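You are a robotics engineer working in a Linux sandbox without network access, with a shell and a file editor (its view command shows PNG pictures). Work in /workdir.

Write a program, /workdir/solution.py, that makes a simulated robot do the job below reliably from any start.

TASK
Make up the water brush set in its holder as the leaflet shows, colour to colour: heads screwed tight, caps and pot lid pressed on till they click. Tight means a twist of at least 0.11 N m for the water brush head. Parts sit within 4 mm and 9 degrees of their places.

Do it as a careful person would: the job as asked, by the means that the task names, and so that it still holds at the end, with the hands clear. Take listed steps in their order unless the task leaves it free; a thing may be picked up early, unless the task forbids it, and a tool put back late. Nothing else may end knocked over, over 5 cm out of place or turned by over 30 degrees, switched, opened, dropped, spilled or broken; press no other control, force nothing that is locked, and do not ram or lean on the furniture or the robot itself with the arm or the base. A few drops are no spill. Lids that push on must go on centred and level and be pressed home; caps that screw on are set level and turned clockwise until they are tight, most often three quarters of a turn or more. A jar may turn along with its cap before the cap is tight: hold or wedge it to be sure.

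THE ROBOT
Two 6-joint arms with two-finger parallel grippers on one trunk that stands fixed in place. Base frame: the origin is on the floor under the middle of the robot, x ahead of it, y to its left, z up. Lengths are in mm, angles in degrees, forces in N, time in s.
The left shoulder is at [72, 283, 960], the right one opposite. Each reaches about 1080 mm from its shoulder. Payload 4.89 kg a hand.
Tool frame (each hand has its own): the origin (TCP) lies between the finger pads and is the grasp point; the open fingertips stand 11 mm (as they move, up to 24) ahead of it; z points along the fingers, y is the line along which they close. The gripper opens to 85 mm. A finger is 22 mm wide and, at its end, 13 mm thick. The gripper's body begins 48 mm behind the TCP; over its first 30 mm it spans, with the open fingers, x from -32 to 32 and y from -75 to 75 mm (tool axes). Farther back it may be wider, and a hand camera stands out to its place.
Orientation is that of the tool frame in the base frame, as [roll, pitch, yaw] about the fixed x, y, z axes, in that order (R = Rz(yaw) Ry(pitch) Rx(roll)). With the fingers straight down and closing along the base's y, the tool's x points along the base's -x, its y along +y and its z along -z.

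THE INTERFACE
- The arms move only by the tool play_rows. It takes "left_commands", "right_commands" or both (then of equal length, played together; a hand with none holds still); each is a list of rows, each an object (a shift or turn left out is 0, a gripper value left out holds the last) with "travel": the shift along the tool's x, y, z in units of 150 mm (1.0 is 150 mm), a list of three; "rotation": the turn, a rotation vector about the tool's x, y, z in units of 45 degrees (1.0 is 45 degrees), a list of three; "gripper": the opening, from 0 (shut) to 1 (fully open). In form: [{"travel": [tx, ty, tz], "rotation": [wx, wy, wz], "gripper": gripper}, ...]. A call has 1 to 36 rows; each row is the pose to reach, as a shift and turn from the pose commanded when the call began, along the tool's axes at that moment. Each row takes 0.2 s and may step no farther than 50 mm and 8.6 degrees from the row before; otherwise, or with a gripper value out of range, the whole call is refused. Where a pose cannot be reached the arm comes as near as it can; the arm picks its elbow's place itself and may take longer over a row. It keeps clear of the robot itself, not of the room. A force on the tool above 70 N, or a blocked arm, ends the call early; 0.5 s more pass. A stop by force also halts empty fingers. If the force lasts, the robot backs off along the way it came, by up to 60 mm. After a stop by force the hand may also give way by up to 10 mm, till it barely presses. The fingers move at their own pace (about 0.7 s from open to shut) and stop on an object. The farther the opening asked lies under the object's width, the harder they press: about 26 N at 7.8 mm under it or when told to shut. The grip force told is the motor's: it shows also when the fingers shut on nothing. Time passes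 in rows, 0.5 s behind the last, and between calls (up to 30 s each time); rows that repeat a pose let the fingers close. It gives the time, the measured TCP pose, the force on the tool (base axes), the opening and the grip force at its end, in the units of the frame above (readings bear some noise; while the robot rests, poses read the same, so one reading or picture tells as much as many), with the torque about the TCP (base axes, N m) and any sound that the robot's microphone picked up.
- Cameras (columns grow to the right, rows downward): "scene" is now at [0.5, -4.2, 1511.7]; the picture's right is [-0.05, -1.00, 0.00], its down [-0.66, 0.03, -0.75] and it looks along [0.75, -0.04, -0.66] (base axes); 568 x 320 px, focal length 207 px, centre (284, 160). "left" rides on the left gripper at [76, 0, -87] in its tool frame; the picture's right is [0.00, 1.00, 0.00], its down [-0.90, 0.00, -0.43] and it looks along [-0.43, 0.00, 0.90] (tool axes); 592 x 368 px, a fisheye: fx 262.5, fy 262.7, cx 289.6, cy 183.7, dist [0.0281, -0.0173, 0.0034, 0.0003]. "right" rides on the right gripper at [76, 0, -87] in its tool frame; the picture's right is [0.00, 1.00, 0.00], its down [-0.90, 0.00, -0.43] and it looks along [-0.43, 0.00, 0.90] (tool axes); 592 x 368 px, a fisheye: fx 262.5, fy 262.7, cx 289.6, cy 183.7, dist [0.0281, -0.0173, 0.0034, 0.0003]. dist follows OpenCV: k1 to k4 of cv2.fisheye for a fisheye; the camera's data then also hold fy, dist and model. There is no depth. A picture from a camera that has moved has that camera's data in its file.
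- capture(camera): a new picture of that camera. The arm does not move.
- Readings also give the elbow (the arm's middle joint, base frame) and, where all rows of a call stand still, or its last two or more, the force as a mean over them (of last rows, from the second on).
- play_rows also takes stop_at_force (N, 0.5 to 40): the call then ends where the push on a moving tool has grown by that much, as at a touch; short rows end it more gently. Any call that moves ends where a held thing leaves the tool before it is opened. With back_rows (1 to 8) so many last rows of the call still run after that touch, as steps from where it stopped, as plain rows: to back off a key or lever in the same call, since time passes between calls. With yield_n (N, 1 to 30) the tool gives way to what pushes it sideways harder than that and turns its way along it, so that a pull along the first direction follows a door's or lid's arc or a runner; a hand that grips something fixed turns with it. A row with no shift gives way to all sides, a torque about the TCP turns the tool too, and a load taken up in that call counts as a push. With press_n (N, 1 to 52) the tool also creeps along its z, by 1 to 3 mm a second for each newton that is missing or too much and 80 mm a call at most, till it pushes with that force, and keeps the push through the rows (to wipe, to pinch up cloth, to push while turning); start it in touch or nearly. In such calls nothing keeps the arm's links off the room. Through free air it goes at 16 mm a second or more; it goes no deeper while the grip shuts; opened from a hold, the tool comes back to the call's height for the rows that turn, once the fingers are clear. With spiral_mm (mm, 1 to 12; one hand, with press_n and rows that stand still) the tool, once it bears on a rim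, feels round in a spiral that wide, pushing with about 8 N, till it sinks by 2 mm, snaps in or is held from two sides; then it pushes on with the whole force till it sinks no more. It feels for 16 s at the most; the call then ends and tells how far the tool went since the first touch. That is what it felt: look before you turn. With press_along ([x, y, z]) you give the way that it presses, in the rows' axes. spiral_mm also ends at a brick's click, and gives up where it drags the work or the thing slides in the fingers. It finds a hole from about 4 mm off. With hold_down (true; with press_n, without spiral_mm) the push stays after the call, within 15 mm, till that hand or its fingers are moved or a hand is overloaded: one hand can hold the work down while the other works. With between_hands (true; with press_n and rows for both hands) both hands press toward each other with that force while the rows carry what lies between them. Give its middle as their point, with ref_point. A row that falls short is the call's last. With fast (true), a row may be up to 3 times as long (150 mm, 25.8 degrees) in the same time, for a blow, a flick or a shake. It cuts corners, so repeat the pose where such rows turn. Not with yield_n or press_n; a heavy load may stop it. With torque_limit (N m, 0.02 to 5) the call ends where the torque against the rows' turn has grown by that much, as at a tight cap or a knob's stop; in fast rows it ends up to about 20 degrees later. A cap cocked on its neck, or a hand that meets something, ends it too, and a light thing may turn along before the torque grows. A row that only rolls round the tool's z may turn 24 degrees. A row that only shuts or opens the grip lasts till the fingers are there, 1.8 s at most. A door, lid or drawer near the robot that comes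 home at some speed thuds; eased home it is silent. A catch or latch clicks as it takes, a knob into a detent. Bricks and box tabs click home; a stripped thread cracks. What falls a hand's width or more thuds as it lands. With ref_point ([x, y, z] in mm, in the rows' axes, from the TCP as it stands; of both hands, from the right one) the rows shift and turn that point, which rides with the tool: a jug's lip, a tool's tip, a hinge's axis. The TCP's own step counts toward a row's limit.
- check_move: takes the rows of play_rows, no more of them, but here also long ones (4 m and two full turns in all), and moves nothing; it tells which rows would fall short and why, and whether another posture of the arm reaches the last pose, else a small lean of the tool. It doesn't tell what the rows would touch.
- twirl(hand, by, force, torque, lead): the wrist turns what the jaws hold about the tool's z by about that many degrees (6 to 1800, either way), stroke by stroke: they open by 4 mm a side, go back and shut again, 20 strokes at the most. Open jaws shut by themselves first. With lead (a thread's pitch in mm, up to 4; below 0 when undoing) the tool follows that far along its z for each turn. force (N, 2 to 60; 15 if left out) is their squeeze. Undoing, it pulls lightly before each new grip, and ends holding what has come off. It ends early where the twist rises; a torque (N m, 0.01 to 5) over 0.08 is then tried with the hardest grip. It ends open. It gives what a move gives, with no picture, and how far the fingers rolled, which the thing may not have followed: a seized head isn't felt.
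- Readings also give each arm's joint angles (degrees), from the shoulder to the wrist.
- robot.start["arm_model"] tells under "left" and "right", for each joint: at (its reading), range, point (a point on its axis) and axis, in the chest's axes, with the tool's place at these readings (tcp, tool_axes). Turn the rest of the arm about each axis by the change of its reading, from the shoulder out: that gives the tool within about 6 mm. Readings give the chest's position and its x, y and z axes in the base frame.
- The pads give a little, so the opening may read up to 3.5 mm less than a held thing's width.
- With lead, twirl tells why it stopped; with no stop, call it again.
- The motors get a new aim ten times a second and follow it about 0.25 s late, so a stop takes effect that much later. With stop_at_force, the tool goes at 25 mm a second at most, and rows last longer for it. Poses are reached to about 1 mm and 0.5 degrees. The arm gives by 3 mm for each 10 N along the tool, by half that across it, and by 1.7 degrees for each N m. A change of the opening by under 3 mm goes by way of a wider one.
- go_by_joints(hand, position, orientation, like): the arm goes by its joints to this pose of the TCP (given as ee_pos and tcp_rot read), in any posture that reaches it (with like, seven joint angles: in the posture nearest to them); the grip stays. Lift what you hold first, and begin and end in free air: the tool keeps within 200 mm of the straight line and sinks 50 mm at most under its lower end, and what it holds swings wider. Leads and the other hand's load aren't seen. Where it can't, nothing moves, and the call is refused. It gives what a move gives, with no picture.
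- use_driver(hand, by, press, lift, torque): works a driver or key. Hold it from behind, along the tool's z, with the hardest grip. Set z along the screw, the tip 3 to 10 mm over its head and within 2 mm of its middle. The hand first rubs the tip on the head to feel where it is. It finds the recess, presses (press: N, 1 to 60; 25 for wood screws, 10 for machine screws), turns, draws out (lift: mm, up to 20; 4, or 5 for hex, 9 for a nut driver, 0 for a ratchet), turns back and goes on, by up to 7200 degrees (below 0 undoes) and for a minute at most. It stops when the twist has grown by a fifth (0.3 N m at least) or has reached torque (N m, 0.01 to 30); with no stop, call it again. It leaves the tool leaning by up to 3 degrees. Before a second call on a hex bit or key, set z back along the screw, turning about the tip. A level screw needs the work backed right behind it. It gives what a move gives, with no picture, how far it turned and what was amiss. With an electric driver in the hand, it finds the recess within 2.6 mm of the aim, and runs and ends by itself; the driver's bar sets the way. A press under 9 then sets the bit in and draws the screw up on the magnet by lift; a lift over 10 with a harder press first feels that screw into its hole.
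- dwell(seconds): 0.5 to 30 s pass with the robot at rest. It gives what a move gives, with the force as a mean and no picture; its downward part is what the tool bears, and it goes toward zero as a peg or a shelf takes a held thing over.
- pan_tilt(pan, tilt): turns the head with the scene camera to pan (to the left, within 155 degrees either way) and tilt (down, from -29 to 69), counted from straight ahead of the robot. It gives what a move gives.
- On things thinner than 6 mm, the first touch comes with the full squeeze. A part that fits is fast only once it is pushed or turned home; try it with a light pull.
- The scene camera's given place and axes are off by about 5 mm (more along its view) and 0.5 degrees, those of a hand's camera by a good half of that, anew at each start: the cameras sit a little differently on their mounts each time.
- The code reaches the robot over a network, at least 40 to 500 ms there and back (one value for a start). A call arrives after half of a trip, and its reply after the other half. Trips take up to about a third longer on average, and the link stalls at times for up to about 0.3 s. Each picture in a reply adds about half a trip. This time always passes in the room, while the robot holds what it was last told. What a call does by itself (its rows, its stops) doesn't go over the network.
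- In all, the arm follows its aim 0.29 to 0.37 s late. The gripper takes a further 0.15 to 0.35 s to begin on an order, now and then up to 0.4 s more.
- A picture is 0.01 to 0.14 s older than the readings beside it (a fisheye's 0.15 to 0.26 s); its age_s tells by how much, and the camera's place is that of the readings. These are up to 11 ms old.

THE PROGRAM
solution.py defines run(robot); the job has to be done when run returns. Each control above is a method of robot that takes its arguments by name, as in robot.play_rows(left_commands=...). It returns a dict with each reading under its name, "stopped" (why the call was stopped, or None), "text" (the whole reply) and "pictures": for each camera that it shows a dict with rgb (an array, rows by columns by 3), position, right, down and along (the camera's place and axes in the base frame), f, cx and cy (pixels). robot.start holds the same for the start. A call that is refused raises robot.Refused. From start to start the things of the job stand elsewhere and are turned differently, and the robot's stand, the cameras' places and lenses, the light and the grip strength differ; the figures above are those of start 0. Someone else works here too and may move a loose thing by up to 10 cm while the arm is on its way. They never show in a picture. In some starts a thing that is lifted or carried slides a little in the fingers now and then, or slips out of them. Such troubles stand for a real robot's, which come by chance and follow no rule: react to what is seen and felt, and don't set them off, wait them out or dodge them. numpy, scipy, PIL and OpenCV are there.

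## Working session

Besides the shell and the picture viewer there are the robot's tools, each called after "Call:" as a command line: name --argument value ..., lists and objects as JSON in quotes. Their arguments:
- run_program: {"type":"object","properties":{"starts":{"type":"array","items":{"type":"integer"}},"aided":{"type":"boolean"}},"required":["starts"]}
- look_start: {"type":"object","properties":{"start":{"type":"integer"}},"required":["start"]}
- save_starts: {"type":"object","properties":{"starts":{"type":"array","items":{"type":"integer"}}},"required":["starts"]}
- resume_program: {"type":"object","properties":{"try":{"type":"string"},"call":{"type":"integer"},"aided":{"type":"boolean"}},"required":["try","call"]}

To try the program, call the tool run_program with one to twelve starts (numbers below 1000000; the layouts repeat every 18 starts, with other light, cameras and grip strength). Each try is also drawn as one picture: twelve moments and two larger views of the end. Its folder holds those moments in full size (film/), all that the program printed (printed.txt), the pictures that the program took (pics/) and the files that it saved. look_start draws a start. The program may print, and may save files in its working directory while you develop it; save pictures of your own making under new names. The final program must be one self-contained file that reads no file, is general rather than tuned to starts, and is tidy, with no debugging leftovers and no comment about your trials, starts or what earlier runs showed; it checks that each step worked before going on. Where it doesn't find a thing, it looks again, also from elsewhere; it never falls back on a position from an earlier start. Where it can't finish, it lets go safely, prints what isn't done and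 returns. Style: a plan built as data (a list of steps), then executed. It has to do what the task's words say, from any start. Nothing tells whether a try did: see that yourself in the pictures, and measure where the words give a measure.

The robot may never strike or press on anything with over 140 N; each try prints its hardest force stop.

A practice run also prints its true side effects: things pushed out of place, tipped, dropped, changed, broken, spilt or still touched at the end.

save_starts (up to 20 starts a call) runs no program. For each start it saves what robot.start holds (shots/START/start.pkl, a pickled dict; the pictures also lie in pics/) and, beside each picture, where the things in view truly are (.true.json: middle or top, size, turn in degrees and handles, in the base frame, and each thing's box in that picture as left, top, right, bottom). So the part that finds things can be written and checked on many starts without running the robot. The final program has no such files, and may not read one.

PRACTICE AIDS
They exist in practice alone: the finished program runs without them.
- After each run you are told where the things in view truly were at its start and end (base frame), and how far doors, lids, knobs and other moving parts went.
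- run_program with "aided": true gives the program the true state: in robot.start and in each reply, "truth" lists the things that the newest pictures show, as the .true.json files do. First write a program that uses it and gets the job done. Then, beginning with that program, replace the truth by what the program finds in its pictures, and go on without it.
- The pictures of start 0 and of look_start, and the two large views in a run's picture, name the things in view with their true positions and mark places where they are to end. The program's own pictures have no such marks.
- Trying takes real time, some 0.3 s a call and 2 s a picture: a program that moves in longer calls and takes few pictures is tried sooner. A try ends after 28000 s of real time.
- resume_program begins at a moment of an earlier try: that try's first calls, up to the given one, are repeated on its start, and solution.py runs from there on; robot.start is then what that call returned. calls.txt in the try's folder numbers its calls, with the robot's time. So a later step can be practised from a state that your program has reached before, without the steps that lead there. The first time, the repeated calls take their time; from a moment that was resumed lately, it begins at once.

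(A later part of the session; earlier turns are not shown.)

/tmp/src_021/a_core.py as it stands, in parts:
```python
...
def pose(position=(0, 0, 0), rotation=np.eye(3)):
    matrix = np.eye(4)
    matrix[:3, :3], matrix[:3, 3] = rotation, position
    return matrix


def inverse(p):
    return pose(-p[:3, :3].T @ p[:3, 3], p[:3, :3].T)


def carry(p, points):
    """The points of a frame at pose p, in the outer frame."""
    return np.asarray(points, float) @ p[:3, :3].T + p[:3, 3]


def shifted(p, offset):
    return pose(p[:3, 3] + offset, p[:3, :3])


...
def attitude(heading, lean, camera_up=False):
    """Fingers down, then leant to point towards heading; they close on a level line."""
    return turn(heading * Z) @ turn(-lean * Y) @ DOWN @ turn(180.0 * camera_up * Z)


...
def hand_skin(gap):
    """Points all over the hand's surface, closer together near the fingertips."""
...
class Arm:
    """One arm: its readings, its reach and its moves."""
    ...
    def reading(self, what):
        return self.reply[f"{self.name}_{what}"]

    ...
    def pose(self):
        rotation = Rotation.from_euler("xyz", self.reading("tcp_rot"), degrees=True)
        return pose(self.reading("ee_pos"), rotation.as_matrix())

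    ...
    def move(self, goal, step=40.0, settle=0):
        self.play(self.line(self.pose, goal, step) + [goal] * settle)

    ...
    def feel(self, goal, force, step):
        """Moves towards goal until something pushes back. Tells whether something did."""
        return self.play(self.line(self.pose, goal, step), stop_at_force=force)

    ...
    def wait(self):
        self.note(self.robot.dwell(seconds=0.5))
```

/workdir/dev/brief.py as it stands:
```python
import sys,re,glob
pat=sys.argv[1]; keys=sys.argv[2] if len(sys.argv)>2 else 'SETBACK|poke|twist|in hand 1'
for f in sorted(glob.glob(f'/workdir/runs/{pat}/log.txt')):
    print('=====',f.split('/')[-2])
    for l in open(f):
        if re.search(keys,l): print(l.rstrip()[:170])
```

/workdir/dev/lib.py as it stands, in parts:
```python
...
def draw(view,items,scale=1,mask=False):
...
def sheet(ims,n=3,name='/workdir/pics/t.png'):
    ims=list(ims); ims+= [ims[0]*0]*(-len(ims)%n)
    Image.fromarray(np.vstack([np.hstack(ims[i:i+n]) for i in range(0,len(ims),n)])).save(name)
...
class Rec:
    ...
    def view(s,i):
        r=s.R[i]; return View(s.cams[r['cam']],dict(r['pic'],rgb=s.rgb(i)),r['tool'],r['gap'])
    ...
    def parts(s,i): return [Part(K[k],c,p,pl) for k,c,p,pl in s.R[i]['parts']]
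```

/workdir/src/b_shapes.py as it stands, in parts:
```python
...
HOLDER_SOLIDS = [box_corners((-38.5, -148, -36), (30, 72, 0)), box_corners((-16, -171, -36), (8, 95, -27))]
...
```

Call:
run_program --starts '[0,2,3,5,9,11,12,16]' --aided true

```text
start 0: the program ran to its end; ended at 1935 s after 594 calls; force stops 0; side effects: none; picture: runs/023_start0/film.png
truly, at the start (base frame, mm): water brush barrel middle [785.0, 82.0, 746.0], turned -86.0 degrees; water brush barrel middle [764.0, 39.0, 746.0], turned -90.0 degrees; water brush barrel middle [744.0, 125.0, 746.0], turned -85.0 degrees; water pot middle [748.0, -245.0, 761.0], turned 0.0 degrees; water brush head middle [796.0, -96.0, 771.0], turned -117.0 degrees; water brush cap middle [703.0, 83.0, 760.0], turned -149.0 degrees; water brush head middle [761.0, -139.0, 763.0], turned -145.0 degrees; water brush cap middle [825.0, 137.0, 760.0], turned -136.0 degrees; water brush head middle [821.0, 189.0, 762.0], turned 118.0 degrees; water brush cap middle [837.0, 36.0, 760.0], turned 121.0 degrees; water pot lid middle [846.0, -197.0, 746.0], turned -129.0 degrees; thin brush middle [812.0, 349.0, 755.0], turned -90.0 degrees; thick brush middle [812.0, 376.0, 757.0], turned -90.0 degrees; thin brush middle [812.0, 320.0, 755.0], turned -90.0 degrees; thick brush middle [812.0, 289.0, 757.0], turned -90.0 degrees; notched board middle [797.0, 305.0, 748.0], turned -90.0 degrees
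truly, at the end (base frame, mm): water brush barrel middle [798.0, 70.0, 748.0], turned -119.0 degrees; water brush barrel middle [891.0, -19.0, 791.0], turned -90.0 degrees; water brush barrel middle [744.0, 125.0, 746.0], turned -85.0 degrees; water pot middle [748.0, -245.0, 761.0], turned 0.0 degrees; water brush head middle [796.0, -96.0, 771.0], turned -117.0 degrees; water brush cap middle [703.0, 83.0, 760.0], turned -149.0 degrees; water brush head middle [761.0, -139.0, 763.0], turned -145.0 degrees; water brush cap middle [825.0, 137.0, 760.0], turned -136.0 degrees; water brush head middle [821.0, 189.0, 762.0], turned 118.0 degrees; water brush cap middle [843.0, 39.0, 760.0], turned 132.0 degrees; water pot lid middle [846.0, -197.0, 746.0], turned -129.0 degrees; brass knob middle [722.0, 485.0, 750.0], turned -90.0 degrees; thick brush middle [812.0, 376.0, 757.0], turned -90.0 degrees; thin brush middle [812.0, 349.0, 755.0], turned -90.0 degrees; thin brush middle [812.0, 320.0, 755.0], turned -90.0 degrees; notched board middle [797.0, 305.0, 748.0], turned -90.0 degrees
Setback: dropped on purpose.
Setback: the blue barrel is askew in the fingers.
Setback: the blue barrel is askew in the fingers.
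Setback: the blue barrel is askew in the fingers.
Setback: the blue barrel is askew in the fingers.
Setback: the blue barrel is askew in the fingers.
Setback: the blue barrel came down on something.
Setback: the blue barrel is no longer where it was.
Setback: the blue barrel is askew in the fingers.
Not done: blue barrel, red barrel, green head, blue head, red head, green cap, blue cap, red cap, white pot, yellow lid.

start 2: the program ran to its end; ended at 4004 s after 1303 calls; force stops 0; side effects: pen cap green on the floor; picture: runs/023_start2/film.png
truly, at the start (base frame, mm): water brush barrel middle [732.0, 91.0, 746.0], turned -95.0 degrees; water brush barrel middle [802.0, 25.0, 746.0], turned -94.0 degrees; water brush barrel middle [780.0, 181.0, 746.0], turned -101.0 degrees; water pot middle [721.0, -207.0, 761.0], turned 83.0 degrees; water brush head middle [771.0, -210.0, 763.0], turned -75.0 degrees; water brush cap middle [776.0, 137.0, 760.0], turned 22.0 degrees; water brush head middle [861.0, 143.0, 763.0], turned -120.0 degrees; water brush cap middle [849.0, -250.0, 760.0], turned 147.0 degrees; water brush head middle [701.0, -155.0, 762.0], turned 121.0 degrees; water brush cap middle [813.0, 58.0, 760.0], turned 131.0 degrees; water pot lid middle [829.0, -184.0, 746.0], turned -103.0 degrees; peg board middle [762.0, -65.0, 747.0], turned -90.0 degrees; thin brush middle [812.0, 233.0, 755.0], turned -90.0 degrees; thick brush middle [812.0, 260.0, 757.0], turned -90.0 degrees; thick brush middle [812.0, 289.0, 757.0], turned -90.0 degrees; notched board middle [797.0, 305.0, 748.0], turned -90.0 degrees
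truly, at the end (base frame, mm): water brush barrel middle [891.0, 25.0, 791.0], turned 87.0 degrees; water brush barrel middle [891.0, -20.0, 791.0], turned -93.0 degrees; water brush barrel middle [891.0, -65.0, 791.0], turned 91.0 degrees; water pot middle [721.0, -207.0, 761.0], turned 83.0 degrees; water brush head middle [891.0, 25.0, 850.0], turned 126.0 degrees; water brush cap middle [776.0, 137.0, 760.0], turned 22.0 degrees; water brush head middle [891.0, -20.0, 850.0], turned -114.0 degrees; water brush cap middle [860.0, -864.0, 8.0], turned -23.0 degrees; water brush head middle [891.0, -65.0, 849.0], turned 62.0 degrees; water brush cap middle [773.0, 69.0, 748.0], turned -2.0 degrees; water pot lid middle [829.0, -184.0, 746.0], turned -103.0 degrees; brass knob middle [722.0, 485.0, 750.0], turned -90.0 degrees; thick brush middle [812.0, 376.0, 757.0], turned -90.0 degrees; thin brush middle [812.0, 349.0, 755.0], turned -90.0 degrees; thin brush middle [812.0, 320.0, 755.0], turned -90.0 degrees; notched board middle [797.0, 305.0, 748.0], turned -90.0 degrees
Setback: dropped on purpose.
Setback: dropped on purpose.
Setback: dropped on purpose.
Setback: dropped on purpose.
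Setback: dropped on purpose.
Setback: the green cap is nowhere to be seen.
Setback: the green cap is nowhere to be seen.
Setback: the green cap is nowhere to be seen.
Setback: the green cap is nowhere to be seen.
Setback: the green cap is nowhere to be seen.
Setback: the green cap is nowhere to be seen.
Setback: the green cap is nowhere to be seen.
Setback: the green cap is nowhere to be seen.
Not done: green cap, blue cap, red cap, white pot, yellow lid.

start 3: the program ran to its end; ended at 2034 s after 941 calls; force stops 0; side effects: none; picture: runs/023_start3/film.png
truly, at the start (base frame, mm): water brush barrel middle [741.0, 101.0, 746.0], turned -92.0 degrees; water brush barrel middle [689.0, 44.0, 746.0], turned -71.0 degrees; water brush barrel middle [770.0, 160.0, 746.0], turned -114.0 degrees; water pot middle [650.0, -193.0, 761.0], turned 25.0 degrees; water brush head middle [833.0, -219.0, 763.0], turned 135.0 degrees; water brush cap middle [735.0, -196.0, 760.0], turned -99.0 degrees; water brush head middle [782.0, -121.0, 763.0], turned -91.0 degrees; water brush cap middle [884.0, -229.0, 760.0], turned -178.0 degrees; water brush head middle [693.0, 140.0, 762.0], turned 167.0 degrees; water brush cap middle [766.0, 59.0, 760.0], turned -143.0 degrees; water pot lid middle [754.0, -227.0, 746.0], turned -75.0 degrees; thick brush middle [762.0, 260.0, 757.0], turned -90.0 degrees; thin brush middle [762.0, 233.0, 755.0], turned -90.0 degrees; thick brush middle [762.0, 289.0, 757.0], turned -90.0 degrees; thin brush middle [762.0, 320.0, 755.0], turned -90.0 degrees; notched board middle [747.0, 305.0, 748.0], turned -90.0 degrees
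truly, at the end (base frame, mm): water brush barrel middle [841.0, 25.0, 791.0], turned -94.0 degrees; water brush barrel middle [841.0, -20.0, 791.0], turned -95.0 degrees; water brush barrel middle [841.0, -65.0, 791.0], turned -93.0 degrees; water pot middle [839.0, -130.0, 783.0], turned 43.0 degrees; water brush head middle [841.0, 25.0, 850.0], turned 10.0 degrees; water brush cap middle [841.0, 25.0, 863.0], turned -108.0 degrees; water brush head middle [841.0, -20.0, 850.0], turned -85.0 degrees; water brush cap middle [841.0, -20.0, 863.0], turned 172.0 degrees; water brush head middle [841.0, -65.0, 849.0], turned -167.0 degrees; water brush cap middle [841.0, -65.0, 863.0], turned 35.0 degrees; water pot lid middle [839.0, -130.0, 802.0], turned -48.0 degrees; brass knob middle [672.0, 485.0, 750.0], turned -90.0 degrees; thick brush middle [762.0, 376.0, 757.0], turned -90.0 degrees; thin brush middle [762.0, 349.0, 755.0], turned -90.0 degrees; thin brush middle [762.0, 320.0, 755.0], turned -90.0 degrees; notched board middle [747.0, 305.0, 748.0], turned -90.0 degrees
Setback: the green barrel does not find its seat.
Setback: dropped on purpose.
Setback: dropped on purpose.
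Setback: dropped on purpose.
Setback: dropped on purpose.
The water brush set is made up.

start 5: the program ran to its end; ended at 2591 s after 993 calls; force stops 0; side effects: none; picture: runs/023_start5/film.png
truly, at the start (base frame, mm): water brush barrel middle [687.0, 50.0, 746.0], turned -94.0 degrees; water brush barrel middle [750.0, -12.0, 746.0], turned -91.0 degrees; water brush barrel middle [808.0, 112.0, 746.0], turned -89.0 degrees; water pot middle [682.0, -264.0, 761.0], turned 162.0 degrees; water brush head middle [765.0, -57.0, 763.0], turned -29.0 degrees; water brush cap middle [663.0, -24.0, 760.0], turned 10.0 degrees; water brush head middle [787.0, -302.0, 763.0], turned -13.0 degrees; water brush cap middle [642.0, -203.0, 760.0], turned 98.0 degrees; water brush head middle [738.0, 99.0, 762.0], turned 86.0 degrees; water brush cap middle [693.0, 109.0, 760.0], turned 54.0 degrees; water pot lid middle [840.0, -289.0, 746.0], turned 90.0 degrees; peg board middle [712.0, -115.0, 747.0], turned -90.0 degrees; thick brush middle [762.0, 210.0, 757.0], turned -90.0 degrees; thick brush middle [762.0, 239.0, 757.0], turned -90.0 degrees; thin brush middle [762.0, 183.0, 755.0], turned -90.0 degrees; notched board middle [747.0, 255.0, 748.0], turned -90.0 degrees
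truly, at the end (base frame, mm): water brush barrel middle [841.0, -25.0, 791.0], turned -94.0 degrees; water brush barrel middle [841.0, -70.0, 791.0], turned 87.0 degrees; water brush barrel middle [841.0, -115.0, 791.0], turned -93.0 degrees; water pot middle [838.0, -180.0, 783.0], turned -177.0 degrees; water brush head middle [841.0, -25.0, 850.0], turned -113.0 degrees; water brush cap middle [841.0, -25.0, 863.0], turned -166.0 degrees; water brush head middle [841.0, -70.0, 850.0], turned -8.0 degrees; water brush cap middle [841.0, -70.0, 863.0], turned 112.0 degrees; water brush head middle [841.0, -115.0, 849.0], turned -3.0 degrees; water brush cap middle [841.0, -115.0, 863.0], turned 88.0 degrees; water pot lid middle [838.0, -180.0, 802.0], turned 105.0 degrees; brass knob middle [672.0, 435.0, 750.0], turned -90.0 degrees; spacer sleeve middle [732.0, 545.0, 760.0], turned -90.0 degrees; thick brush middle [762.0, 326.0, 757.0], turned -90.0 degrees; thin brush middle [762.0, 299.0, 755.0], turned -90.0 degrees; thin brush middle [762.0, 270.0, 755.0], turned -90.0 degrees
Setback: dropped on purpose.
Setback: dropped on purpose.
Setback: dropped on purpose.
Setback: dropped on purpose.
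Setback: dropped on purpose.
Setback: dropped on purpose.
Setback: dropped on purpose.
Setback: dropped on purpose.
Setback: dropped on purpose.
The water brush set is made up.

start 9: the program ran to its end; ended at 1412 s after 376 calls; force stops 0; side effects: none; picture: runs/023_start9/film.png
truly, at the start (base frame, mm): water brush barrel middle [733.0, 78.0, 746.0], turned -91.0 degrees; water brush barrel middle [732.0, 34.0, 746.0], turned -88.0 degrees; water brush barrel middle [863.0, 107.0, 746.0], turned -96.0 degrees; water pot middle [718.0, -198.0, 761.0], turned 104.0 degrees; water brush head middle [857.0, -275.0, 763.0], turned -177.0 degrees; water brush cap middle [733.0, 110.0, 748.0], turned -148.0 degrees; water brush head middle [741.0, 168.0, 763.0], turned 59.0 degrees; water brush cap middle [780.0, -210.0, 760.0], turned -125.0 degrees; water brush head middle [831.0, -145.0, 762.0], turned -102.0 degrees; water brush cap middle [694.0, -21.0, 748.0], turned 88.0 degrees; water pot lid middle [834.0, -208.0, 746.0], turned -70.0 degrees; thin brush middle [812.0, 233.0, 755.0], turned -90.0 degrees; thick brush middle [812.0, 260.0, 757.0], turned -90.0 degrees; thick brush middle [812.0, 289.0, 757.0], turned -90.0 degrees; peg board middle [752.0, -64.0, 747.0], turned -95.0 degrees; notched board middle [797.0, 305.0, 748.0], turned -90.0 degrees
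truly, at the end (base frame, mm): water brush barrel middle [891.0, 25.0, 791.0], turned -90.0 degrees; water brush barrel middle [891.0, -20.0, 791.0], turned -90.0 degrees; water brush barrel middle [901.0, 5.0, 782.0], turned 94.0 degrees; water pot middle [718.0, -198.0, 761.0], turned 104.0 degrees; water brush head middle [857.0, -275.0, 763.0], turned -177.0 degrees; water brush cap middle [733.0, 110.0, 748.0], turned -148.0 degrees; water brush head middle [741.0, 168.0, 763.0], turned 59.0 degrees; water brush cap middle [780.0, -210.0, 760.0], turned -125.0 degrees; water brush head middle [831.0, -145.0, 762.0], turned -102.0 degrees; water brush cap middle [694.0, -21.0, 748.0], turned 88.0 degrees; water pot lid middle [834.0, -208.0, 746.0], turned -70.0 degrees; brass knob middle [722.0, 485.0, 750.0], turned -90.0 degrees; thick brush middle [812.0, 376.0, 757.0], turned -90.0 degrees; thin brush middle [812.0, 349.0, 755.0], turned -90.0 degrees; thin brush middle [812.0, 320.0, 755.0], turned -90.0 degrees; notched board middle [797.0, 305.0, 748.0], turned -90.0 degrees
Setback: dropped on purpose.
Setback: dropped on purpose.
Setback: there is no way to take the red barrel.
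Setback: there is no way to take the red barrel.
Setback: there is no way to take the red barrel.
Setback: there is no way to take the red barrel.
Setback: there is no way to take the red barrel.
Setback: there is no way to take the red barrel.
Setback: there is no way to take the red barrel.
Setback: there is no way to take the red barrel.
Not done: red barrel, green head, blue head, red head, green cap, blue cap, red cap, white pot, yellow lid.

start 11: the program ran to its end; ended at 1246 s after 395 calls; force stops 0; side effects: none; picture: runs/023_start11/film.png
truly, at the start (base frame, mm): water brush barrel middle [812.0, 188.0, 746.0], turned -89.0 degrees; water brush barrel middle [733.0, 124.0, 746.0], turned -108.0 degrees; water brush barrel middle [698.0, 201.0, 746.0], turned -112.0 degrees; water pot middle [694.0, -124.0, 761.0], turned -54.0 degrees; water brush head middle [728.0, -223.0, 763.0], turned -60.0 degrees; water brush cap middle [682.0, -183.0, 760.0], turned -159.0 degrees; water brush head middle [763.0, -143.0, 763.0], turned 143.0 degrees; water brush cap middle [772.0, -77.0, 760.0], turned -151.0 degrees; water brush head middle [651.0, 279.0, 762.0], turned 78.0 degrees; water brush cap middle [652.0, 42.0, 760.0], turned -158.0 degrees; water pot lid middle [811.0, -204.0, 746.0], turned 90.0 degrees; thin brush middle [762.0, 283.0, 755.0], turned -90.0 degrees; thick brush middle [762.0, 310.0, 757.0], turned -90.0 degrees; thick brush middle [762.0, 339.0, 757.0], turned -90.0 degrees; thin brush middle [762.0, 370.0, 755.0], turned -90.0 degrees; notched board middle [747.0, 355.0, 748.0], turned -90.0 degrees
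truly, at the end (base frame, mm): water brush barrel middle [824.0, 186.0, 748.0], turned 121.0 degrees; water brush barrel middle [841.0, 30.0, 791.0], turned -90.0 degrees; water brush barrel middle [698.0, 201.0, 746.0], turned -112.0 degrees; water pot middle [694.0, -124.0, 761.0], turned -54.0 degrees; water brush head middle [728.0, -223.0, 763.0], turned -60.0 degrees; water brush cap middle [682.0, -183.0, 760.0], turned -159.0 degrees; water brush head middle [763.0, -143.0, 763.0], turned 143.0 degrees; water brush cap middle [772.0, -77.0, 760.0], turned -151.0 degrees; water brush head middle [651.0, 279.0, 762.0], turned 78.0 degrees; water brush cap middle [652.0, 42.0, 760.0], turned -158.0 degrees; water pot lid middle [811.0, -204.0, 746.0], turned 90.0 degrees; brass knob middle [672.0, 535.0, 750.0], turned -90.0 degrees; thick brush middle [762.0, 426.0, 757.0], turned -90.0 degrees; thin brush middle [762.0, 399.0, 755.0], turned -90.0 degrees; thin brush middle [762.0, 370.0, 755.0], turned -90.0 degrees; thick brush middle [762.0, 339.0, 757.0], turned -90.0 degrees
Setback: dropped on purpose.
Setback: the blue barrel is askew in the fingers.
Setback: the blue barrel came down on something.
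Setback: the blue barrel is no longer where it was.
Setback: the blue barrel is no longer where it was.
Setback: the blue barrel is askew in the fingers.
Setback: the blue barrel is askew in the fingers.
Setback: the blue barrel is no longer where it was.
Setback: the blue barrel is askew in the fingers.
Setback: the blue barrel came down on something.
Setback: the blue barrel is askew in the fingers.
Not done: blue barrel, red barrel, green head, blue head, red head, green cap, blue cap, red cap, white pot, yellow lid.

start 12: the program ran to its end; ended at 1863 s after 596 calls; force stops 0; side effects: none; picture: runs/023_start12/film.png
truly, at the start (base frame, mm): water brush barrel middle [710.0, 144.0, 746.0], turned -87.0 degrees; water brush barrel middle [737.0, 87.0, 746.0], turned -90.0 degrees; water brush barrel middle [703.0, 211.0, 746.0], turned -114.0 degrees; water pot middle [705.0, -122.0, 761.0], turned -179.0 degrees; water brush head middle [673.0, 85.0, 747.0], turned 9.0 degrees; water brush cap middle [669.0, -13.0, 768.0], turned 101.0 degrees; water brush head middle [801.0, 162.0, 763.0], turned -123.0 degrees; water brush cap middle [678.0, 171.0, 760.0], turned -92.0 degrees; water brush head middle [769.0, 208.0, 762.0], turned 174.0 degrees; water brush cap middle [835.0, -176.0, 760.0], turned 15.0 degrees; water pot lid middle [734.0, -201.0, 746.0], turned 24.0 degrees; peg board middle [681.0, -13.0, 747.0], turned -79.0 degrees; brass knob middle [672.0, 535.0, 750.0], turned -90.0 degrees; thin brush middle [762.0, 370.0, 755.0], turned -90.0 degrees; thick brush middle [762.0, 339.0, 757.0], turned -90.0 degrees; thin brush middle [762.0, 399.0, 755.0], turned -90.0 degrees
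truly, at the end (base frame, mm): water brush barrel middle [841.0, 76.0, 791.0], turned -90.0 degrees; water brush barrel middle [841.0, 30.0, 791.0], turned -95.0 degrees; water brush barrel middle [841.0, -15.0, 791.0], turned 90.0 degrees; water pot middle [705.0, -122.0, 761.0], turned -179.0 degrees; water brush head middle [765.0, 52.0, 747.0], turned -32.0 degrees; water brush cap middle [669.0, -13.0, 768.0], turned 101.0 degrees; water brush head middle [841.0, 30.0, 850.0], turned -149.0 degrees; water brush cap middle [678.0, 171.0, 760.0], turned -92.0 degrees; water brush head middle [769.0, 208.0, 762.0], turned 174.0 degrees; water brush cap middle [835.0, -176.0, 760.0], turned 15.0 degrees; water pot lid middle [734.0, -201.0, 746.0], turned 24.0 degrees; brass knob middle [672.0, 535.0, 750.0], turned -90.0 degrees; thick brush middle [762.0, 426.0, 757.0], turned -90.0 degrees; thin brush middle [762.0, 399.0, 755.0], turned -90.0 degrees; thin brush middle [762.0, 370.0, 755.0], turned -90.0 degrees; thick brush middle [762.0, 339.0, 757.0], turned -90.0 degrees
Setback: dropped on purpose.
Setback: dropped on purpose.
Setback: dropped on purpose.
Setback: something is in the way of the blue head.
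Setback: something is in the way of the blue head.
Setback: something is in the way of the blue head.
Setback: something is in the way of the blue head.
Setback: something is in the way of the blue head.
Setback: something is in the way of the blue head.
Setback: something is in the way of the blue head.
Setback: something is in the way of the blue head.
Not done: blue head, red head, green cap, blue cap, red cap, white pot, yellow lid.

start 16: the program ran to its end; ended at 2006 s after 569 calls; force stops 0; side effects: none; picture: runs/023_start16/film.png
truly, at the start (base frame, mm): water brush barrel middle [749.0, 190.0, 746.0], turned -81.0 degrees; water brush barrel middle [696.0, 122.0, 746.0], turned -89.0 degrees; water brush barrel middle [730.0, 247.0, 746.0], turned -72.0 degrees; water pot middle [696.0, -70.0, 761.0], turned -97.0 degrees; water brush head middle [646.0, -46.0, 763.0], turned 159.0 degrees; water brush cap middle [626.0, 68.0, 760.0], turned 22.0 degrees; water brush head middle [776.0, 28.0, 763.0], turned 35.0 degrees; water brush cap middle [733.0, -146.0, 760.0], turned 106.0 degrees; water brush head middle [776.0, -29.0, 762.0], turned -97.0 degrees; water brush cap middle [657.0, -139.0, 760.0], turned 19.0 degrees; water pot lid middle [785.0, -146.0, 746.0], turned -90.0 degrees; thin brush middle [762.0, 333.0, 755.0], turned -90.0 degrees; thick brush middle [762.0, 360.0, 757.0], turned -90.0 degrees; thick brush middle [762.0, 389.0, 757.0], turned -90.0 degrees; notched board middle [747.0, 405.0, 748.0], turned -90.0 degrees; thin brush middle [762.0, 420.0, 755.0], turned -90.0 degrees
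truly, at the end (base frame, mm): water brush barrel middle [748.0, 199.0, 748.0], turned -165.0 degrees; water brush barrel middle [841.0, 80.0, 791.0], turned -90.0 degrees; water brush barrel middle [730.0, 247.0, 746.0], turned -72.0 degrees; water pot middle [696.0, -70.0, 761.0], turned -97.0 degrees; water brush head middle [646.0, -46.0, 763.0], turned 159.0 degrees; water brush cap middle [626.0, 68.0, 760.0], turned 22.0 degrees; water brush head middle [776.0, 28.0, 763.0], turned 35.0 degrees; water brush cap middle [733.0, -146.0, 760.0], turned 106.0 degrees; water brush head middle [776.0, -29.0, 762.0], turned -97.0 degrees; water brush cap middle [657.0, -139.0, 760.0], turned 19.0 degrees; water pot lid middle [785.0, -146.0, 746.0], turned -90.0 degrees; thick brush middle [762.0, 389.0, 757.0], turned -90.0 degrees; thin brush middle [762.0, 420.0, 755.0], turned -90.0 degrees; thin brush middle [762.0, 449.0, 755.0], turned -90.0 degrees; notched board middle [747.0, 405.0, 748.0], turned -90.0 degrees; thick brush middle [762.0, 476.0, 757.0], turned -90.0 degrees
Setback: dropped on purpose.
Setback: the blue barrel is askew in the fingers.
Setback: the blue barrel is askew in the fingers.
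Setback: the blue barrel is askew in the fingers.
Setback: the blue barrel came down on something.
Setback: the blue barrel is askew in the fingers.
Setback: the blue barrel is askew in the fingers.
Setback: the blue barrel is askew in the fingers.
Setback: the blue barrel is askew in the fingers.
Setback: the blue barrel is askew in the fingers.
Not done: blue barrel, red barrel, green head, blue head, red head, green cap, blue cap, red cap, white pot, yellow lid.
```

```bash
cd /workdir; python dev/brief.py '023_start12' 'SETBACK|DROP|found blue head|shift|fetch|gripped blue head|hover blue head' | cut -c1-190 | tail -32 | head -20; python dev/brief.py '023_start3' 'SETBACK|DROP|green barrel|poke|in hand|above' | cut -c1-170 | head -48 | grep -v on_seat
```

```text
[1023 #67] fetch blue head 2.5 left 58
[1044 #68] hover blue head left match 0.89 moved [-0.2  0.2 -0. ] before <off [-0.6 -1.   0.7] tilt 90/92 z [738.0, 757.0]> after <off [-0.6 -1.   0.7] tilt 90/92 z [738.
[1048 #68] SETBACK something is in the way of the blue head
[1124 #79] found blue head [772.6  64.4 747.7] 0.84 <off [-0.8 -1.2  0.7] tilt 90/92 z [738.0, 757.0]>
[1124 #79] fetch blue head 2.5 left 58
[1150 #80] hover blue head left match 0.9 moved [-0.2  0.5 -0. ] before <off [-0.8 -1.2  0.7] tilt 90/92 z [738.0, 757.0]> after <off [-0.5 -1.   0.7] tilt 90/92 z [738.0
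[1155 #80] SETBACK something is in the way of the blue head
[1230 #91] found blue head [772.8  64.6 747.7] 0.87 <off [-0.7 -1.   0.7] tilt 90/92 z [738.0, 757.0]>
[1230 #91] fetch blue head 2.5 left 58
[1254 #92] hover blue head left match 0.85 moved [-0.4  0.3 -0. ] before <off [-0.7 -1.   0.7] tilt 90/92 z [738.0, 757.0]> after <off [-0.8 -0.9  0.7] tilt 90/92 z [738.
[1259 #92] SETBACK something is in the way of the blue head
[1334 #103] found blue head [772.8  64.4 747.7] 0.84 <off [-0.6 -1.2  0.7] tilt 90/92 z [738.0, 757.0]>
[1334 #103] fetch blue head 2.5 left 58
[1355 #104] hover blue head left match 0.85 moved [-0.4  0.3 -0. ] before <off [-0.6 -1.2  0.7] tilt 90/92 z [738.0, 757.0]> after <off [-0.6 -1.1  0.7] tilt 90/92 z [738
[1359 #104] SETBACK something is in the way of the blue head
[1435 #115] found blue head [772.8  64.6 747.7] 0.84 <off [-0.7 -1.   0.7] tilt 90/92 z [738.0, 757.0]>
[1435 #115] fetch blue head 2.5 left 58
[1454 #116] hover blue head left match 0.91 moved [-0.1  0.6 -0. ] before <off [-0.7 -1.   0.7] tilt 90/92 z [738.0, 757.0]> after <off [-0.6 -0.6  0.7] tilt 90/92 z [738
[1458 #116] SETBACK something is in the way of the blue head
[1533 #127] found blue head [772.9  64.4 747.7] 0.85 <off [-0.6 -1.1  0.7] tilt 90/92 z [738.0, 757.0]>
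===== 023_start3
[64 #12] found green barrel [685.6  42.4 745.9] 0.86 <off [ 0.4 -0.3 -0.1] tilt 90/90 z [740.0, 752.0]>
[64 #12] fetch green barrel -36.0 left -161
[64 #12] shift green barrel left skew 0 margin 9.0 9.0 from [685.6  42.4 745.9] to [682.5  41.9 745.9] 0
[98 #13] hover green barrel left match 0.88 moved [ 0.  -0.2 -0. ] before <off [ 0.4 -0.3 -0.1] tilt 90/90 z [740.0, 752.0]> after <off [ 0.5 -0.6 -0.1] tilt 90/90 z [740
[107 #13] gripped green barrel left 16.7 31.2
[122 #13] put down green barrel height -0.23
[125 #13] fetch green barrel 9.0 left 0
[129 #14] hover green barrel left match 0.88 moved [ 0.5  0.  -0. ] before <off [-0.7  0.  -0.1] tilt 90/90 z [740.0, 752.0]> after <off [-0.2  0.1 -0.1] tilt 90/90 z [74
[136 #14] gripped green barrel left 16.7 30.9
[145 #14] above seat, margin 9.0 heading 0 lean 44.9
[145 #15] in hand 1 <off [-11.  -0.  -1.] tilt 0/19 z [792.0, 877.0]> slide 3.45 match 0.22 foot [ 0.8 -0.5 -1.8]
[150 #15]    poke [0. 0.] foot [ 0.1  0.8 25.3] []
[157 #15]    poke [0.7 0. ] foot [ 1.  -0.8 25.2] []
[161 #15]    poke [0.4 0.6] foot [ 0.3 -0.  25.3] []
[168 #15]    poke [-0.3  0.6] foot [-0.7  2.  25.6] []
[176 #15]    poke [-0.7  0. ] foot [-0.6  0.2 25.5] []
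[183 #15]    poke [-0.4 -0.6] foot [ 0.2 -1.1 25.4] []
[190 #15]    poke [ 0.4 -0.6] foot [-0.2 -0.8 25.4] []
[194 #15]    poke [1.3 0. ] foot [ 1.5 -0.1 25.4] []
[202 #15]    poke [1.  0.8] foot [ 1.3 -0.5 25.2] []
[209 #15]    poke [0.2 1.3] foot [-0.2  1.6 25. ] []
[217 #15]    poke [-0.6  1.1] foot [-0.4  1.1 25.3] []
[224 #15]    poke [-1.2  0.4] foot [-0.9  0.  25.2] []
[232 #15]    poke [-1.2 -0.4] foot [-1.4  0.4 25.3] []
[239 #15]    poke [-0.7 -1.1] foot [-0.6 -2.2 25.2] []
[243 #15]    poke [ 0.2 -1.3] foot [-0.2 -1.  25.2] []
[251 #15]    poke [ 1.  -0.8] foot [ 1.2 -0.7 25. ] []
[258 #15]    poke [2. 0.] foot [ 2.  -0.4 25. ] []
[264 #15]    poke [1.5 1.3] foot [ 2.1  1.4 25. ] []
[272 #15]    poke [0.3 2. ] foot [ 1.7  2.4 24.6] []
[279 #15]    poke [-1.   1.7] foot [-1.8  2.8 24.8] []
[286 #15]    poke [-1.9  0.7] foot [-1.5  0.2 24.9] []
[294 #15]    poke [-1.9 -0.7] foot [-1.4 -0.2 24.7] []
[297 #15]    poke [-1.  -1.7] foot [-1.2 -1.9 24.8] []
[305 #15]    poke [ 0.3 -2. ] foot [ 0.5 -2.4 24.9] []
[312 #15]    poke [ 1.5 -1.3] foot [ 0.9 -1.2 24.9] []
[312 #15] SETBACK the green barrel does not find its seat
[326 #15] put down green barrel height 3.4
[395 #26] found green barrel [681.8  42.5 745.9] 0.91 <off [-0.2  0.5 -0.1] tilt 90/90 z [740.0, 752.0]>
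[395 #26] review green barrel [-119.8   62.4   -2. ] False False
[395 #26] fetch green barrel 9.0 left 0
[424 #27] hover green barrel left match 0.92 moved [ 0.5  0.1 -0. ] before <off [-0.2  0.5 -0.1] tilt 90/90 z [740.0, 752.0]> after <off [ 0.4  0.6 -0.1] tilt 90/90 z [74
[433 #27] gripped green barrel left 17.0 30.9
[442 #27] above seat, margin 9.0 heading 0 lean 44.7
```

```bash
cd /workdir && python dev/brief.py '023_*' 'DROP' | cut -c1-150; python dev/brief.py '023_start16' 'SETBACK|DROP|blue barrel' | grep -v "on_seat\|review" | cut -c1-190 | head -30
```

```text
===== 023_start0
[207 #18] DROPPING blue barrel row 6 of 26 foot [818.5 100.3 837.4] tilt 75
===== 023_start11
[203 #18] DROPPING blue barrel row 5 of 25 foot [803.9 114.1 835.1] tilt 74
===== 023_start12
[324 #22] DROPPING red barrel row 10 of 31 foot [778.8 136.1 874.2] tilt 74
[522 #38] DROPPING green head row 8 of 10 foot [839.4  28.4 848.8] tilt 0
[947 #56] DROPPING blue head row 12 of 27 foot [770.2  86.3 829.8] tilt 53
===== 023_start16
[226 #18] DROPPING blue barrel row 10 of 25 foot [782.6 119.1 816.4] tilt 53
===== 023_start2
[238 #18] DROPPING blue barrel row 18 of 29 foot [853.2  72.7 807.6] tilt 33
[508 #36] DROPPING red barrel row 11 of 34 foot [818.7 116.8 887.4] tilt 73
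[976 #56] DROPPING blue head row 14 of 41 foot [ 812.  -136.6  887.3] tilt 25
[1359 #72] DROPPING red head row 8 of 17 foot [827.2 -94.6 833.9] tilt 4
[1738 #89] DROPPING green cap row 6 of 16 foot [ 866.  -146.4  882. ] tilt 0
===== 023_start3
[902 #42] DROPPING blue head row 17 of 23 foot [840.   17.9 896.8] tilt 0
[1463 #63] DROPPING green cap row 9 of 15 foot [845.9 -53.4 888. ] tilt 0
[1647 #81] DROPPING red cap row 3 of 11 foot [803.1  -1.7 863.3] tilt 0
[1824 #99] DROPPING yellow lid row 1 of 9 foot [ 790.  -186.5  815.9] tilt 0
===== 023_start5
[161 #14] DROPPING green barrel row 6 of 27 foot [ 788.7 -224.9  839. ] tilt 77
[461 #34] DROPPING red barrel row 24 of 30 foot [ 839.9 -113.5  835.2] tilt 3
[915 #54] DROPPING blue head row 3 of 11 foot [807.6 -38.  837.7] tilt 1
[1332 #71] DROPPING red head row 8 of 22 foot [776.4  15.5 885.7] tilt 4
[1773 #88] DROPPING green cap row 4 of 14 foot [ 738.8 -138.5  846. ] tilt 0
[1930 #103] DROPPING blue cap row 6 of 11 foot [831.4 -24.3 884.2] tilt 0
[2084 #118] DROPPING red cap row 8 of 15 foot [812.  -69.1 870.3] tilt 0
[2243 #133] DROPPING white pot row 5 of 10 foot [ 829.7 -186.7  804.5] tilt 0
[2381 #148] DROPPING yellow lid row 1 of 8 foot [ 838.3 -233.1  815.5] tilt 0
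===== 023_start9
[158 #14] DROPPING green barrel row 15 of 26 foot [857.   28.  805.5] tilt 34
[498 #35] DROPPING red barrel row 20 of 28 foot [881.2 -54.6 821.9] tilt 13
===== 023_start16
[69 #12] found blue barrel [745.2 189.2 746. ] 0.94 <off [ 0.2 -0.2  0. ] tilt 90/90 z [740.0, 752.0]>
[171 #16] fetch blue barrel -inf None None
[171 #16] shift blue barrel left skew 0 margin 9.0 9.0 from [745.2 189.2 746. ] to [748.2 183.8 746. ] -90
[184 #17] hover blue barrel left match 0.92 moved [ 0.7  0.  -0. ] before <off [ 0.2 -0.2  0. ] tilt 90/90 z [740.0, 752.0]> after <off [ 0.9 -0.2  0. ] tilt 90/90 z [740
[191 #17] gripped blue barrel left 17.2 28.7
[202 #17] put down blue barrel height -0.56
[206 #17] fetch blue barrel 9.0 left -90
[210 #18] hover blue barrel left match 0.93 moved [-0.1 -0.7 -0. ] before <off [-0.5  0.9  0. ] tilt 90/90 z [740.0, 752.0]> after <off [-0.4  0.2  0. ] tilt 90/90 z [740
[220 #18] gripped blue barrel left 16.6 28.8
[226 #18] DROPPING blue barrel row 10 of 25 foot [782.6 119.1 816.4] tilt 53
[228 #18] SETBACK dropped on purpose
[298 #29] found blue barrel [750.6 197.2 746. ] 0.49 <off [ 2.6 -0.9 -2. ] tilt 90/90 z [740.0, 757.0]>
[298 #29] fetch blue barrel -0.5 left -105
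[298 #29] shift blue barrel left skew 0 margin 9.0 9.0 from [750.6 197.2 746. ] to [748.2 198.8 746. ] 15
[334 #30] hover blue barrel left match 0.46 moved [1.  2.3 0. ] before <off [ 2.6 -0.9 -2. ] tilt 90/90 z [740.0, 757.0]> after <off [ 3.5  1.4 -2. ] tilt 90/90 z [740.0,
[339 #30] gripped blue barrel left 11.9 28.7
[355 #30] put down blue barrel height 0.64
[359 #30] fetch blue barrel 9.0 left 15
[363 #31] hover blue barrel left match 0.47 moved [ 3.1 -1.6  0. ] before <off [-2.3 -1.3 -2. ] tilt 90/90 z [740.0, 757.0]> after <off [ 0.7 -2.8 -2. ] tilt 90/90 z [740
[369 #31] gripped blue barrel left 11.9 28.9
[379 #31] SETBACK the blue barrel is askew in the fingers
[393 #31] put down blue barrel height -0.4
[467 #42] found blue barrel [751.9 196.3 748.6] 0.62 <off [0.  0.3 0.6] tilt 90/90 z [740.0, 757.0]>
[467 #42] fetch blue barrel 9.0 left 14
[496 #43] hover blue barrel left match 0.65 moved [-0.7  0.4 -0. ] before <off [0.  0.3 0.6] tilt 90/90 z [740.0, 757.0]> after <off [-0.6  0.7  0.6] tilt 90/90 z [740.0,
[502 #43] gripped blue barrel left 12.0 28.7
[512 #43] SETBACK the blue barrel is askew in the fingers
[526 #43] put down blue barrel height 0.7
[599 #54] found blue barrel None 0.4
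```

```bash
cd /workdir && python - <<'EOF'
exec(open('dev/lib.py').read())
r=Rec('023_start12')
for l in r.log:
    if '#67]' in l or '#68]' in l: print(l[:150])
print(r.R[67]['tool'].round(2), r.R[67]['gap'])
ims=[]
for i in (67,65,63,64):
    v=r.view(i); ims.append(draw(v,[b for p in r.parts(67) if p.pose is not None for b in p.solids]))
sheet(ims,2)
EOF
grep -n "" runs/023_start12/calls.txt | awk '$2>1040 && $2<1055' | head
```

```text
[1023 #67]    on_seat blue barrel 0 [ 0.2  0.6 -1.2] [0.6 0.1] 0.69
[1023 #67]    on_seat blue barrel 4 [ 0.1  0.6 -1.2] [0.7 0.1] 0.68
[1023 #67]    on_seat blue barrel 8 [ 0.1  0.6 -1.1] [0.7 0.1] 0.69
[1023 #67]    on_seat red barrel 0 [-0.3 -0.  -1. ] [ 0.3 -0.1] 0.74
[1023 #67]    on_seat red barrel 4 [-0.3 -0.  -1. ] [ 0.3 -0.1] 0.74
[1023 #67]    on_seat red barrel 8 [-0.3 -0.  -1. ] [ 0.3 -0.1] 0.74
[1023 #67]    on_seat green head 0 [ 0.3  0.5 -1.1] [0.1 0. ] 0.43
[1023 #67]    on_seat green head 4 [ 0.3  0.5 -1. ] [0.1 0. ] 0.43
[1023 #67]    on_seat green head 8 [0.3 0.4 0.4] [0.1 0.1] 0.44
[1023 #67]    on_seat blue head 0 [-0.4 -0.2 -8.8] [ 0.1 -0. ] 0.18
[1023 #67]    on_seat blue head 4 [-0.5 -1.   3.8] [0.1 0.1] 0.02
[1023 #67]    on_seat blue head 8 [-0.  -0.9 10.3] [-0.  -0.1] 0.01
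[1023 #67] found blue cap [669.1 -13.2 768.6] 0.87 <off [ 0.1 -0.2  0.6] tilt 0/0 z [748.0, 789.0]>
[1023 #67] found green cap [678.1 171.1 760.6] 0.89 <off [0.1 0.1 0.6] tilt 0/0 z [740.0, 781.0]>
[1023 #67] found red cap [ 834.4 -175.4  760.6] 0.81 <off [-0.6  0.6  0.6] tilt 0/0 z [740.0, 781.0]>
[1023 #67] found blue head [772.8  64.6 747.7] 0.84 <off [-0.6 -1.   0.7] tilt 90/92 z [738.0, 757.0]>
[1023 #67] found red head [769.1 207.7 747.6] 0.81 <off [ 0.1 -0.3  1.6] tilt 0/0 z [740.0, 785.0]>
[1023 #67] found yellow lid [ 734.  -201.1  745.6] 0.67 <off [ 0.  -0.1 -0.4] tilt 0/0 z [740.0, 751.0]>
[1023 #67] found white pot [ 704.7 -122.   761.1] 0.96 <off [-0.3  0.   0.1] tilt 0/0 z [740.0, 782.0]>
[1023 #67] review blue barrel [ 0.2  0.6 -1.2] True False
[1023 #67] review red barrel [-0.3 -0.  -1. ] True False
[1023 #67] review green head [0.3 0.4 0.4] True True
[1023 #67] review blue head [-64.9  -4.7 -78.9] False False
[1023 #67] fetch blue head 2.5 left 58
[1044 #68] hover blue head left match 0.89 moved [-0.2  0.2 -0. ] before <off [-0.6 -1.   0.7] tilt 90/92 z [738.0, 757.0]> after <off [-0.6 -1.   0.7
[1048 #68] SETBACK something is in the way of the blue head 
[[  0.38   0.85   0.37 766.8 ]
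 [  0.6   -0.53   0.6   53.5 ]
 [  0.7   -0.    -0.71 826.6 ]
 [  0.     0.     0.     1.  ]] 25.1
364:364 1043.6 s play_rows
365:365 1043.9 s capture
366:366 1048.1 s play_rows
367:367 1050.0 s play_rows
368:368 1052.2 s play_rows
```

View /workdir/pics/t.png

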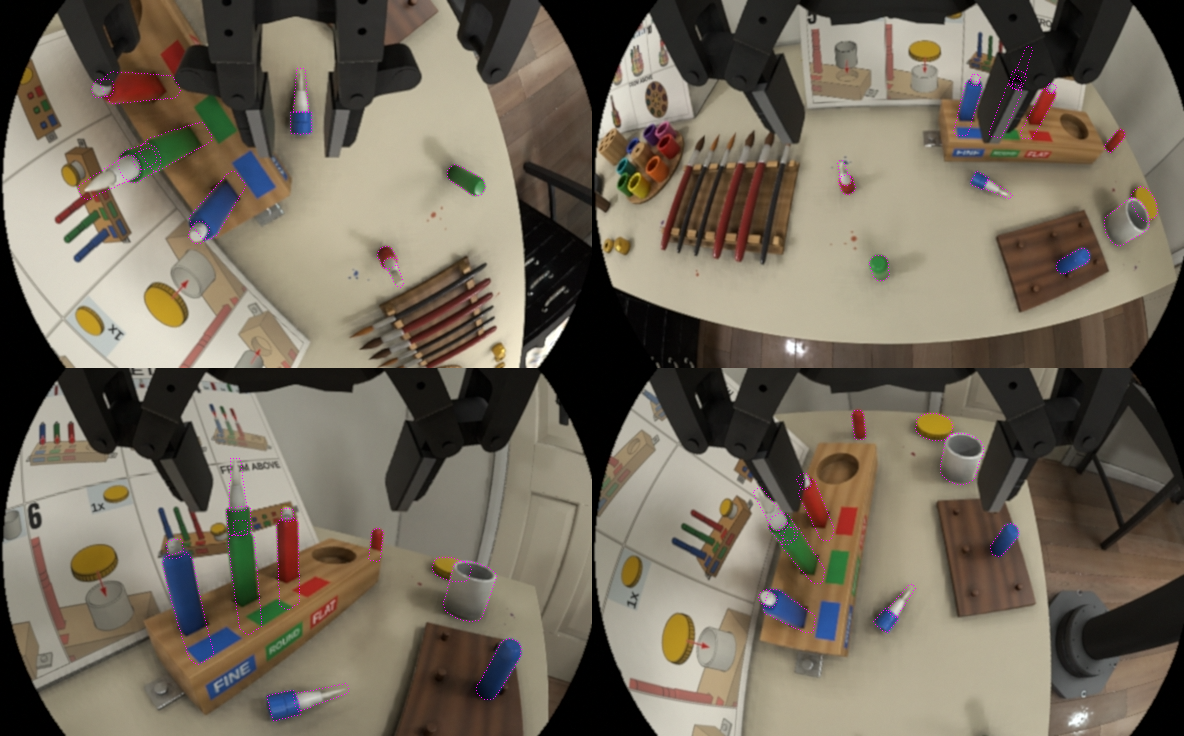

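```bash
cd /workdir && cat src/a_core.py > solution.py && cat >> solution.py <<'EOF'

def run(robot):
    np.set_printoptions(precision=2, suppress=True)
    arm = Arm(robot, 'left')
    p0 = arm.pose
    print(p0)
    for d in (30, 40, 45, 50, 53, 56, 58, 60):
        hit = arm.feel(shifted(p0, -d * Z), force=4, step=2)
        arm.wait()
        print(d, hit, arm.pose[:3, 3], arm.reading('mean force'), arm.reading('moment'))
        if hit: break
    print(arm.pose)
    robot.capture(camera='left')
    r = Arm(robot, 'right'); r.reply = arm.reply
    r.move(pose((800, -190, 880), attitude(85, 50)), settle=3)
    robot.capture(camera='right')
    robot.capture(camera='scene')
EOF
```

```text
(no output)
```

Call:
resume_program --try "023_start12" --call 365 --aided true

```text
start 12: the program ran to its end; ended at 1027 s after 20 calls; force stops 0; side effects: none; picture: runs/024_start12/film.png
truly, at the start (base frame, mm): water brush barrel middle [710.0, 144.0, 746.0], turned -87.0 degrees; water brush barrel middle [737.0, 87.0, 746.0], turned -90.0 degrees; water brush barrel middle [703.0, 211.0, 746.0], turned -114.0 degrees; water pot middle [705.0, -122.0, 761.0], turned -179.0 degrees; water brush head middle [673.0, 85.0, 747.0], turned 9.0 degrees; water brush cap middle [669.0, -13.0, 768.0], turned 101.0 degrees; water brush head middle [801.0, 162.0, 763.0], turned -123.0 degrees; water brush cap middle [678.0, 171.0, 760.0], turned -92.0 degrees; water brush head middle [769.0, 208.0, 762.0], turned 174.0 degrees; water brush cap middle [835.0, -176.0, 760.0], turned 15.0 degrees; water pot lid middle [734.0, -201.0, 746.0], turned 24.0 degrees; peg board middle [681.0, -13.0, 747.0], turned -79.0 degrees; brass knob middle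 [672.0, 535.0, 750.0], turned -90.0 degrees; thin brush middle [762.0, 370.0, 755.0], turned -90.0 degrees; thick brush middle [762.0, 339.0, 757.0], turned -90.0 degrees; thin brush middle [762.0, 399.0, 755.0], turned -90.0 degrees
truly, at the end (base frame, mm): water brush barrel middle [841.0, 75.0, 791.0], turned -90.0 degrees; water brush barrel middle [841.0, 30.0, 791.0], turned -90.0 degrees; water brush barrel middle [703.0, 211.0, 746.0], turned -114.0 degrees; water pot middle [696.0, -121.0, 761.0], turned 180.0 degrees; water brush head middle [673.0, 85.0, 747.0], turned 9.0 degrees; water brush cap middle [669.0, -13.0, 768.0], turned 101.0 degrees; water brush head middle [782.0, 26.0, 747.0], turned 180.0 degrees; water brush cap middle [678.0, 171.0, 760.0], turned -92.0 degrees; water brush head middle [769.0, 208.0, 762.0], turned 174.0 degrees; water brush cap middle [835.0, -176.0, 760.0], turned 15.0 degrees; water pot lid middle [734.0, -201.0, 746.0], turned 24.0 degrees; water brush leaflet middle [992.0, 68.0, 873.0], turned -89.0 degrees; peg board middle [681.0, -13.0, 747.0], turned -79.0 degrees; thin brush middle [762.0, 283.0, 755.0], turned -90.0 degrees; thick brush middle [762.0, 310.0, 757.0], turned -90.0 degrees; thick brush middle [762.0, 339.0, 757.0], turned -90.0 degrees
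[[ -0.24  -0.96  -0.18 838.6 ]
 [ -0.96   0.26  -0.13   2.2 ]
 [  0.17   0.14  -0.98 884.7 ]
 [  0.     0.     0.     1.  ]]
30 False [838.3   0.7 855.1] [-0.2, -0.08, -0.24] [0.02, 0.02, -0.01]
40 False [838.6   2.6 844.1] [0.05, 0.08, -0.26] [0.02, 0.02, 0.02]
45 False [838.6   2.9 841. ] [0.02, 0.0, 0.09] [0.01, -0.01, -0.01]
50 False [839.5   2.9 834.4] [0.08, -0.01, 0.04] [-0.06, -0.02, -0.01]
53 False [837.9   2.2 831. ] [-0.08, 0.33, 0.02] [-0.02, -0.02, 0.04]
56 False [839.1   1.8 828.8] [0.14, -0.01, -0.07] [0.0, 0.01, 0.0]
58 False [838.    1.7 826.6] [0.13, 0.06, 0.04] [-0.02, -0.01, 0.0]
60 False [839.1   3.1 825.6] [0.06, -0.08, -0.06] [-0.05, 0.0, -0.04]
[[ -0.24  -0.96  -0.18 839.1 ]
 [ -0.96   0.26  -0.13   3.1 ]
 [  0.17   0.14  -0.98 825.6 ]
 [  0.     0.     0.     1.  ]]
```

```bash
cd /workdir && python - <<'EOF'
exec(open('dev/lib.py').read())
r=Rec('023_start12')
tool=shifted(r.R[67]['tool'],-60*Z)
parts=r.parts(67)
H=r.holder
print(H.pose.round(2))
P=hand_skin(25); W=carry(tool,P)
loc=carry(inverse(H.pose),W)
lo,hi=HOLDER_SOLIDS[0].min(0),HOLDER_SOLIDS[0].max(0)
d=np.linalg.norm(np.maximum(np.maximum(lo-loc,loc-hi),0),axis=1)
for i in np.argsort(d)[:25]: print(P[i].round(),loc[i].round(1),d[i].round(1))
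for p in parts:
    if p.pose is not None:
        D=cdist(W,carry(p.pose,p.kind.skin)).min(1); print(p,D.min().round(1),P[D.argmin()].round())
print('lowest',W[:,2].min())
EOF
```

```text
[[  1.     0.     0.   840.69]
 [ -0.     1.    -0.    29.91]
 [ -0.     0.     1.   776.07]
 [  0.     0.     0.     1.  ]]
[10. 38. -4.] [-39.9   7.2   0.5] 1.5
[  0.  46. -14.] [-40.6  -9.    0.6] 2.1
[10. 32.  7.] [-40.9  17.   -7.3] 2.4
[ 7. 38. -4.] [-41.1   5.2  -1.8] 2.6
[  4.  46. -14.] [-39.2  -6.8   3.2] 3.2
[10. 26. 18.] [-41.9  26.7 -15.1] 3.4
[ -4.  46. -14.] [-41.9 -11.2  -2. ] 3.4
[ 7. 32.  7.] [-42.1  15.   -9.6] 3.6
[10. 32.  3.] [-42.2  14.9  -4.8] 3.7
[ 3. 38. -4.] [-42.4   3.2  -4.2] 3.9
[10. 38. -8.] [-41.1   5.2   2.9] 3.9
[ 7. 38. -8.] [-42.4   3.2   0.5] 3.9
[10. 34. -4.] [-42.4   8.8   0.5] 4.0
[  0.  46. -18.] [-41.9 -11.2   3.1] 4.6
[ 7. 26. 18.] [-43.2  24.7 -17.4] 4.7
[10. 26. 14.] [-43.2  24.6 -12.6] 4.7
[  4.  42. -14.] [-42.1  -5.    3.2] 4.8
[ -4.  46. -18.] [-43.3 -13.4   0.6] 4.8
[ -7.  46. -14.] [-43.3 -13.4  -4.6] 4.8
[ 3. 32.  7.] [-43.4  13.  -12. ] 4.9
[10. 28.  7.] [-43.4  18.6  -7.3] 4.9
[ 7. 32.  3.] [-43.4  12.9  -7.1] 4.9
[  0.  42. -14.] [-43.4  -7.2   0.6] 5.0
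[10. 32. -0.] [-43.5  12.8  -2.3] 5.0
[ 3. 38. -8.] [-43.6   1.2  -1.8] 5.1
blue barrel 38.9 [10. 26. 18.]
green barrel 24.6 [ 13.  76. -34.]
red barrel 15.2 [ 13.  76. -34.]
blue cap 23.0 [-56. -19. -88.]
green cap 87.3 [ 13. -76. -34.]
red cap 133.7 [-13.  76. -92.]
blue head 4.2 [ -7. -12.  20.]
green head 37.9 [ 13.  76. -34.]
red head 115.7 [ 11. -20.  24.]
yellow lid 121.4 [ -62.   62. -200.]
white pot 50.4 [ -56.   19. -121.]
lowest 741.9362815092073
```

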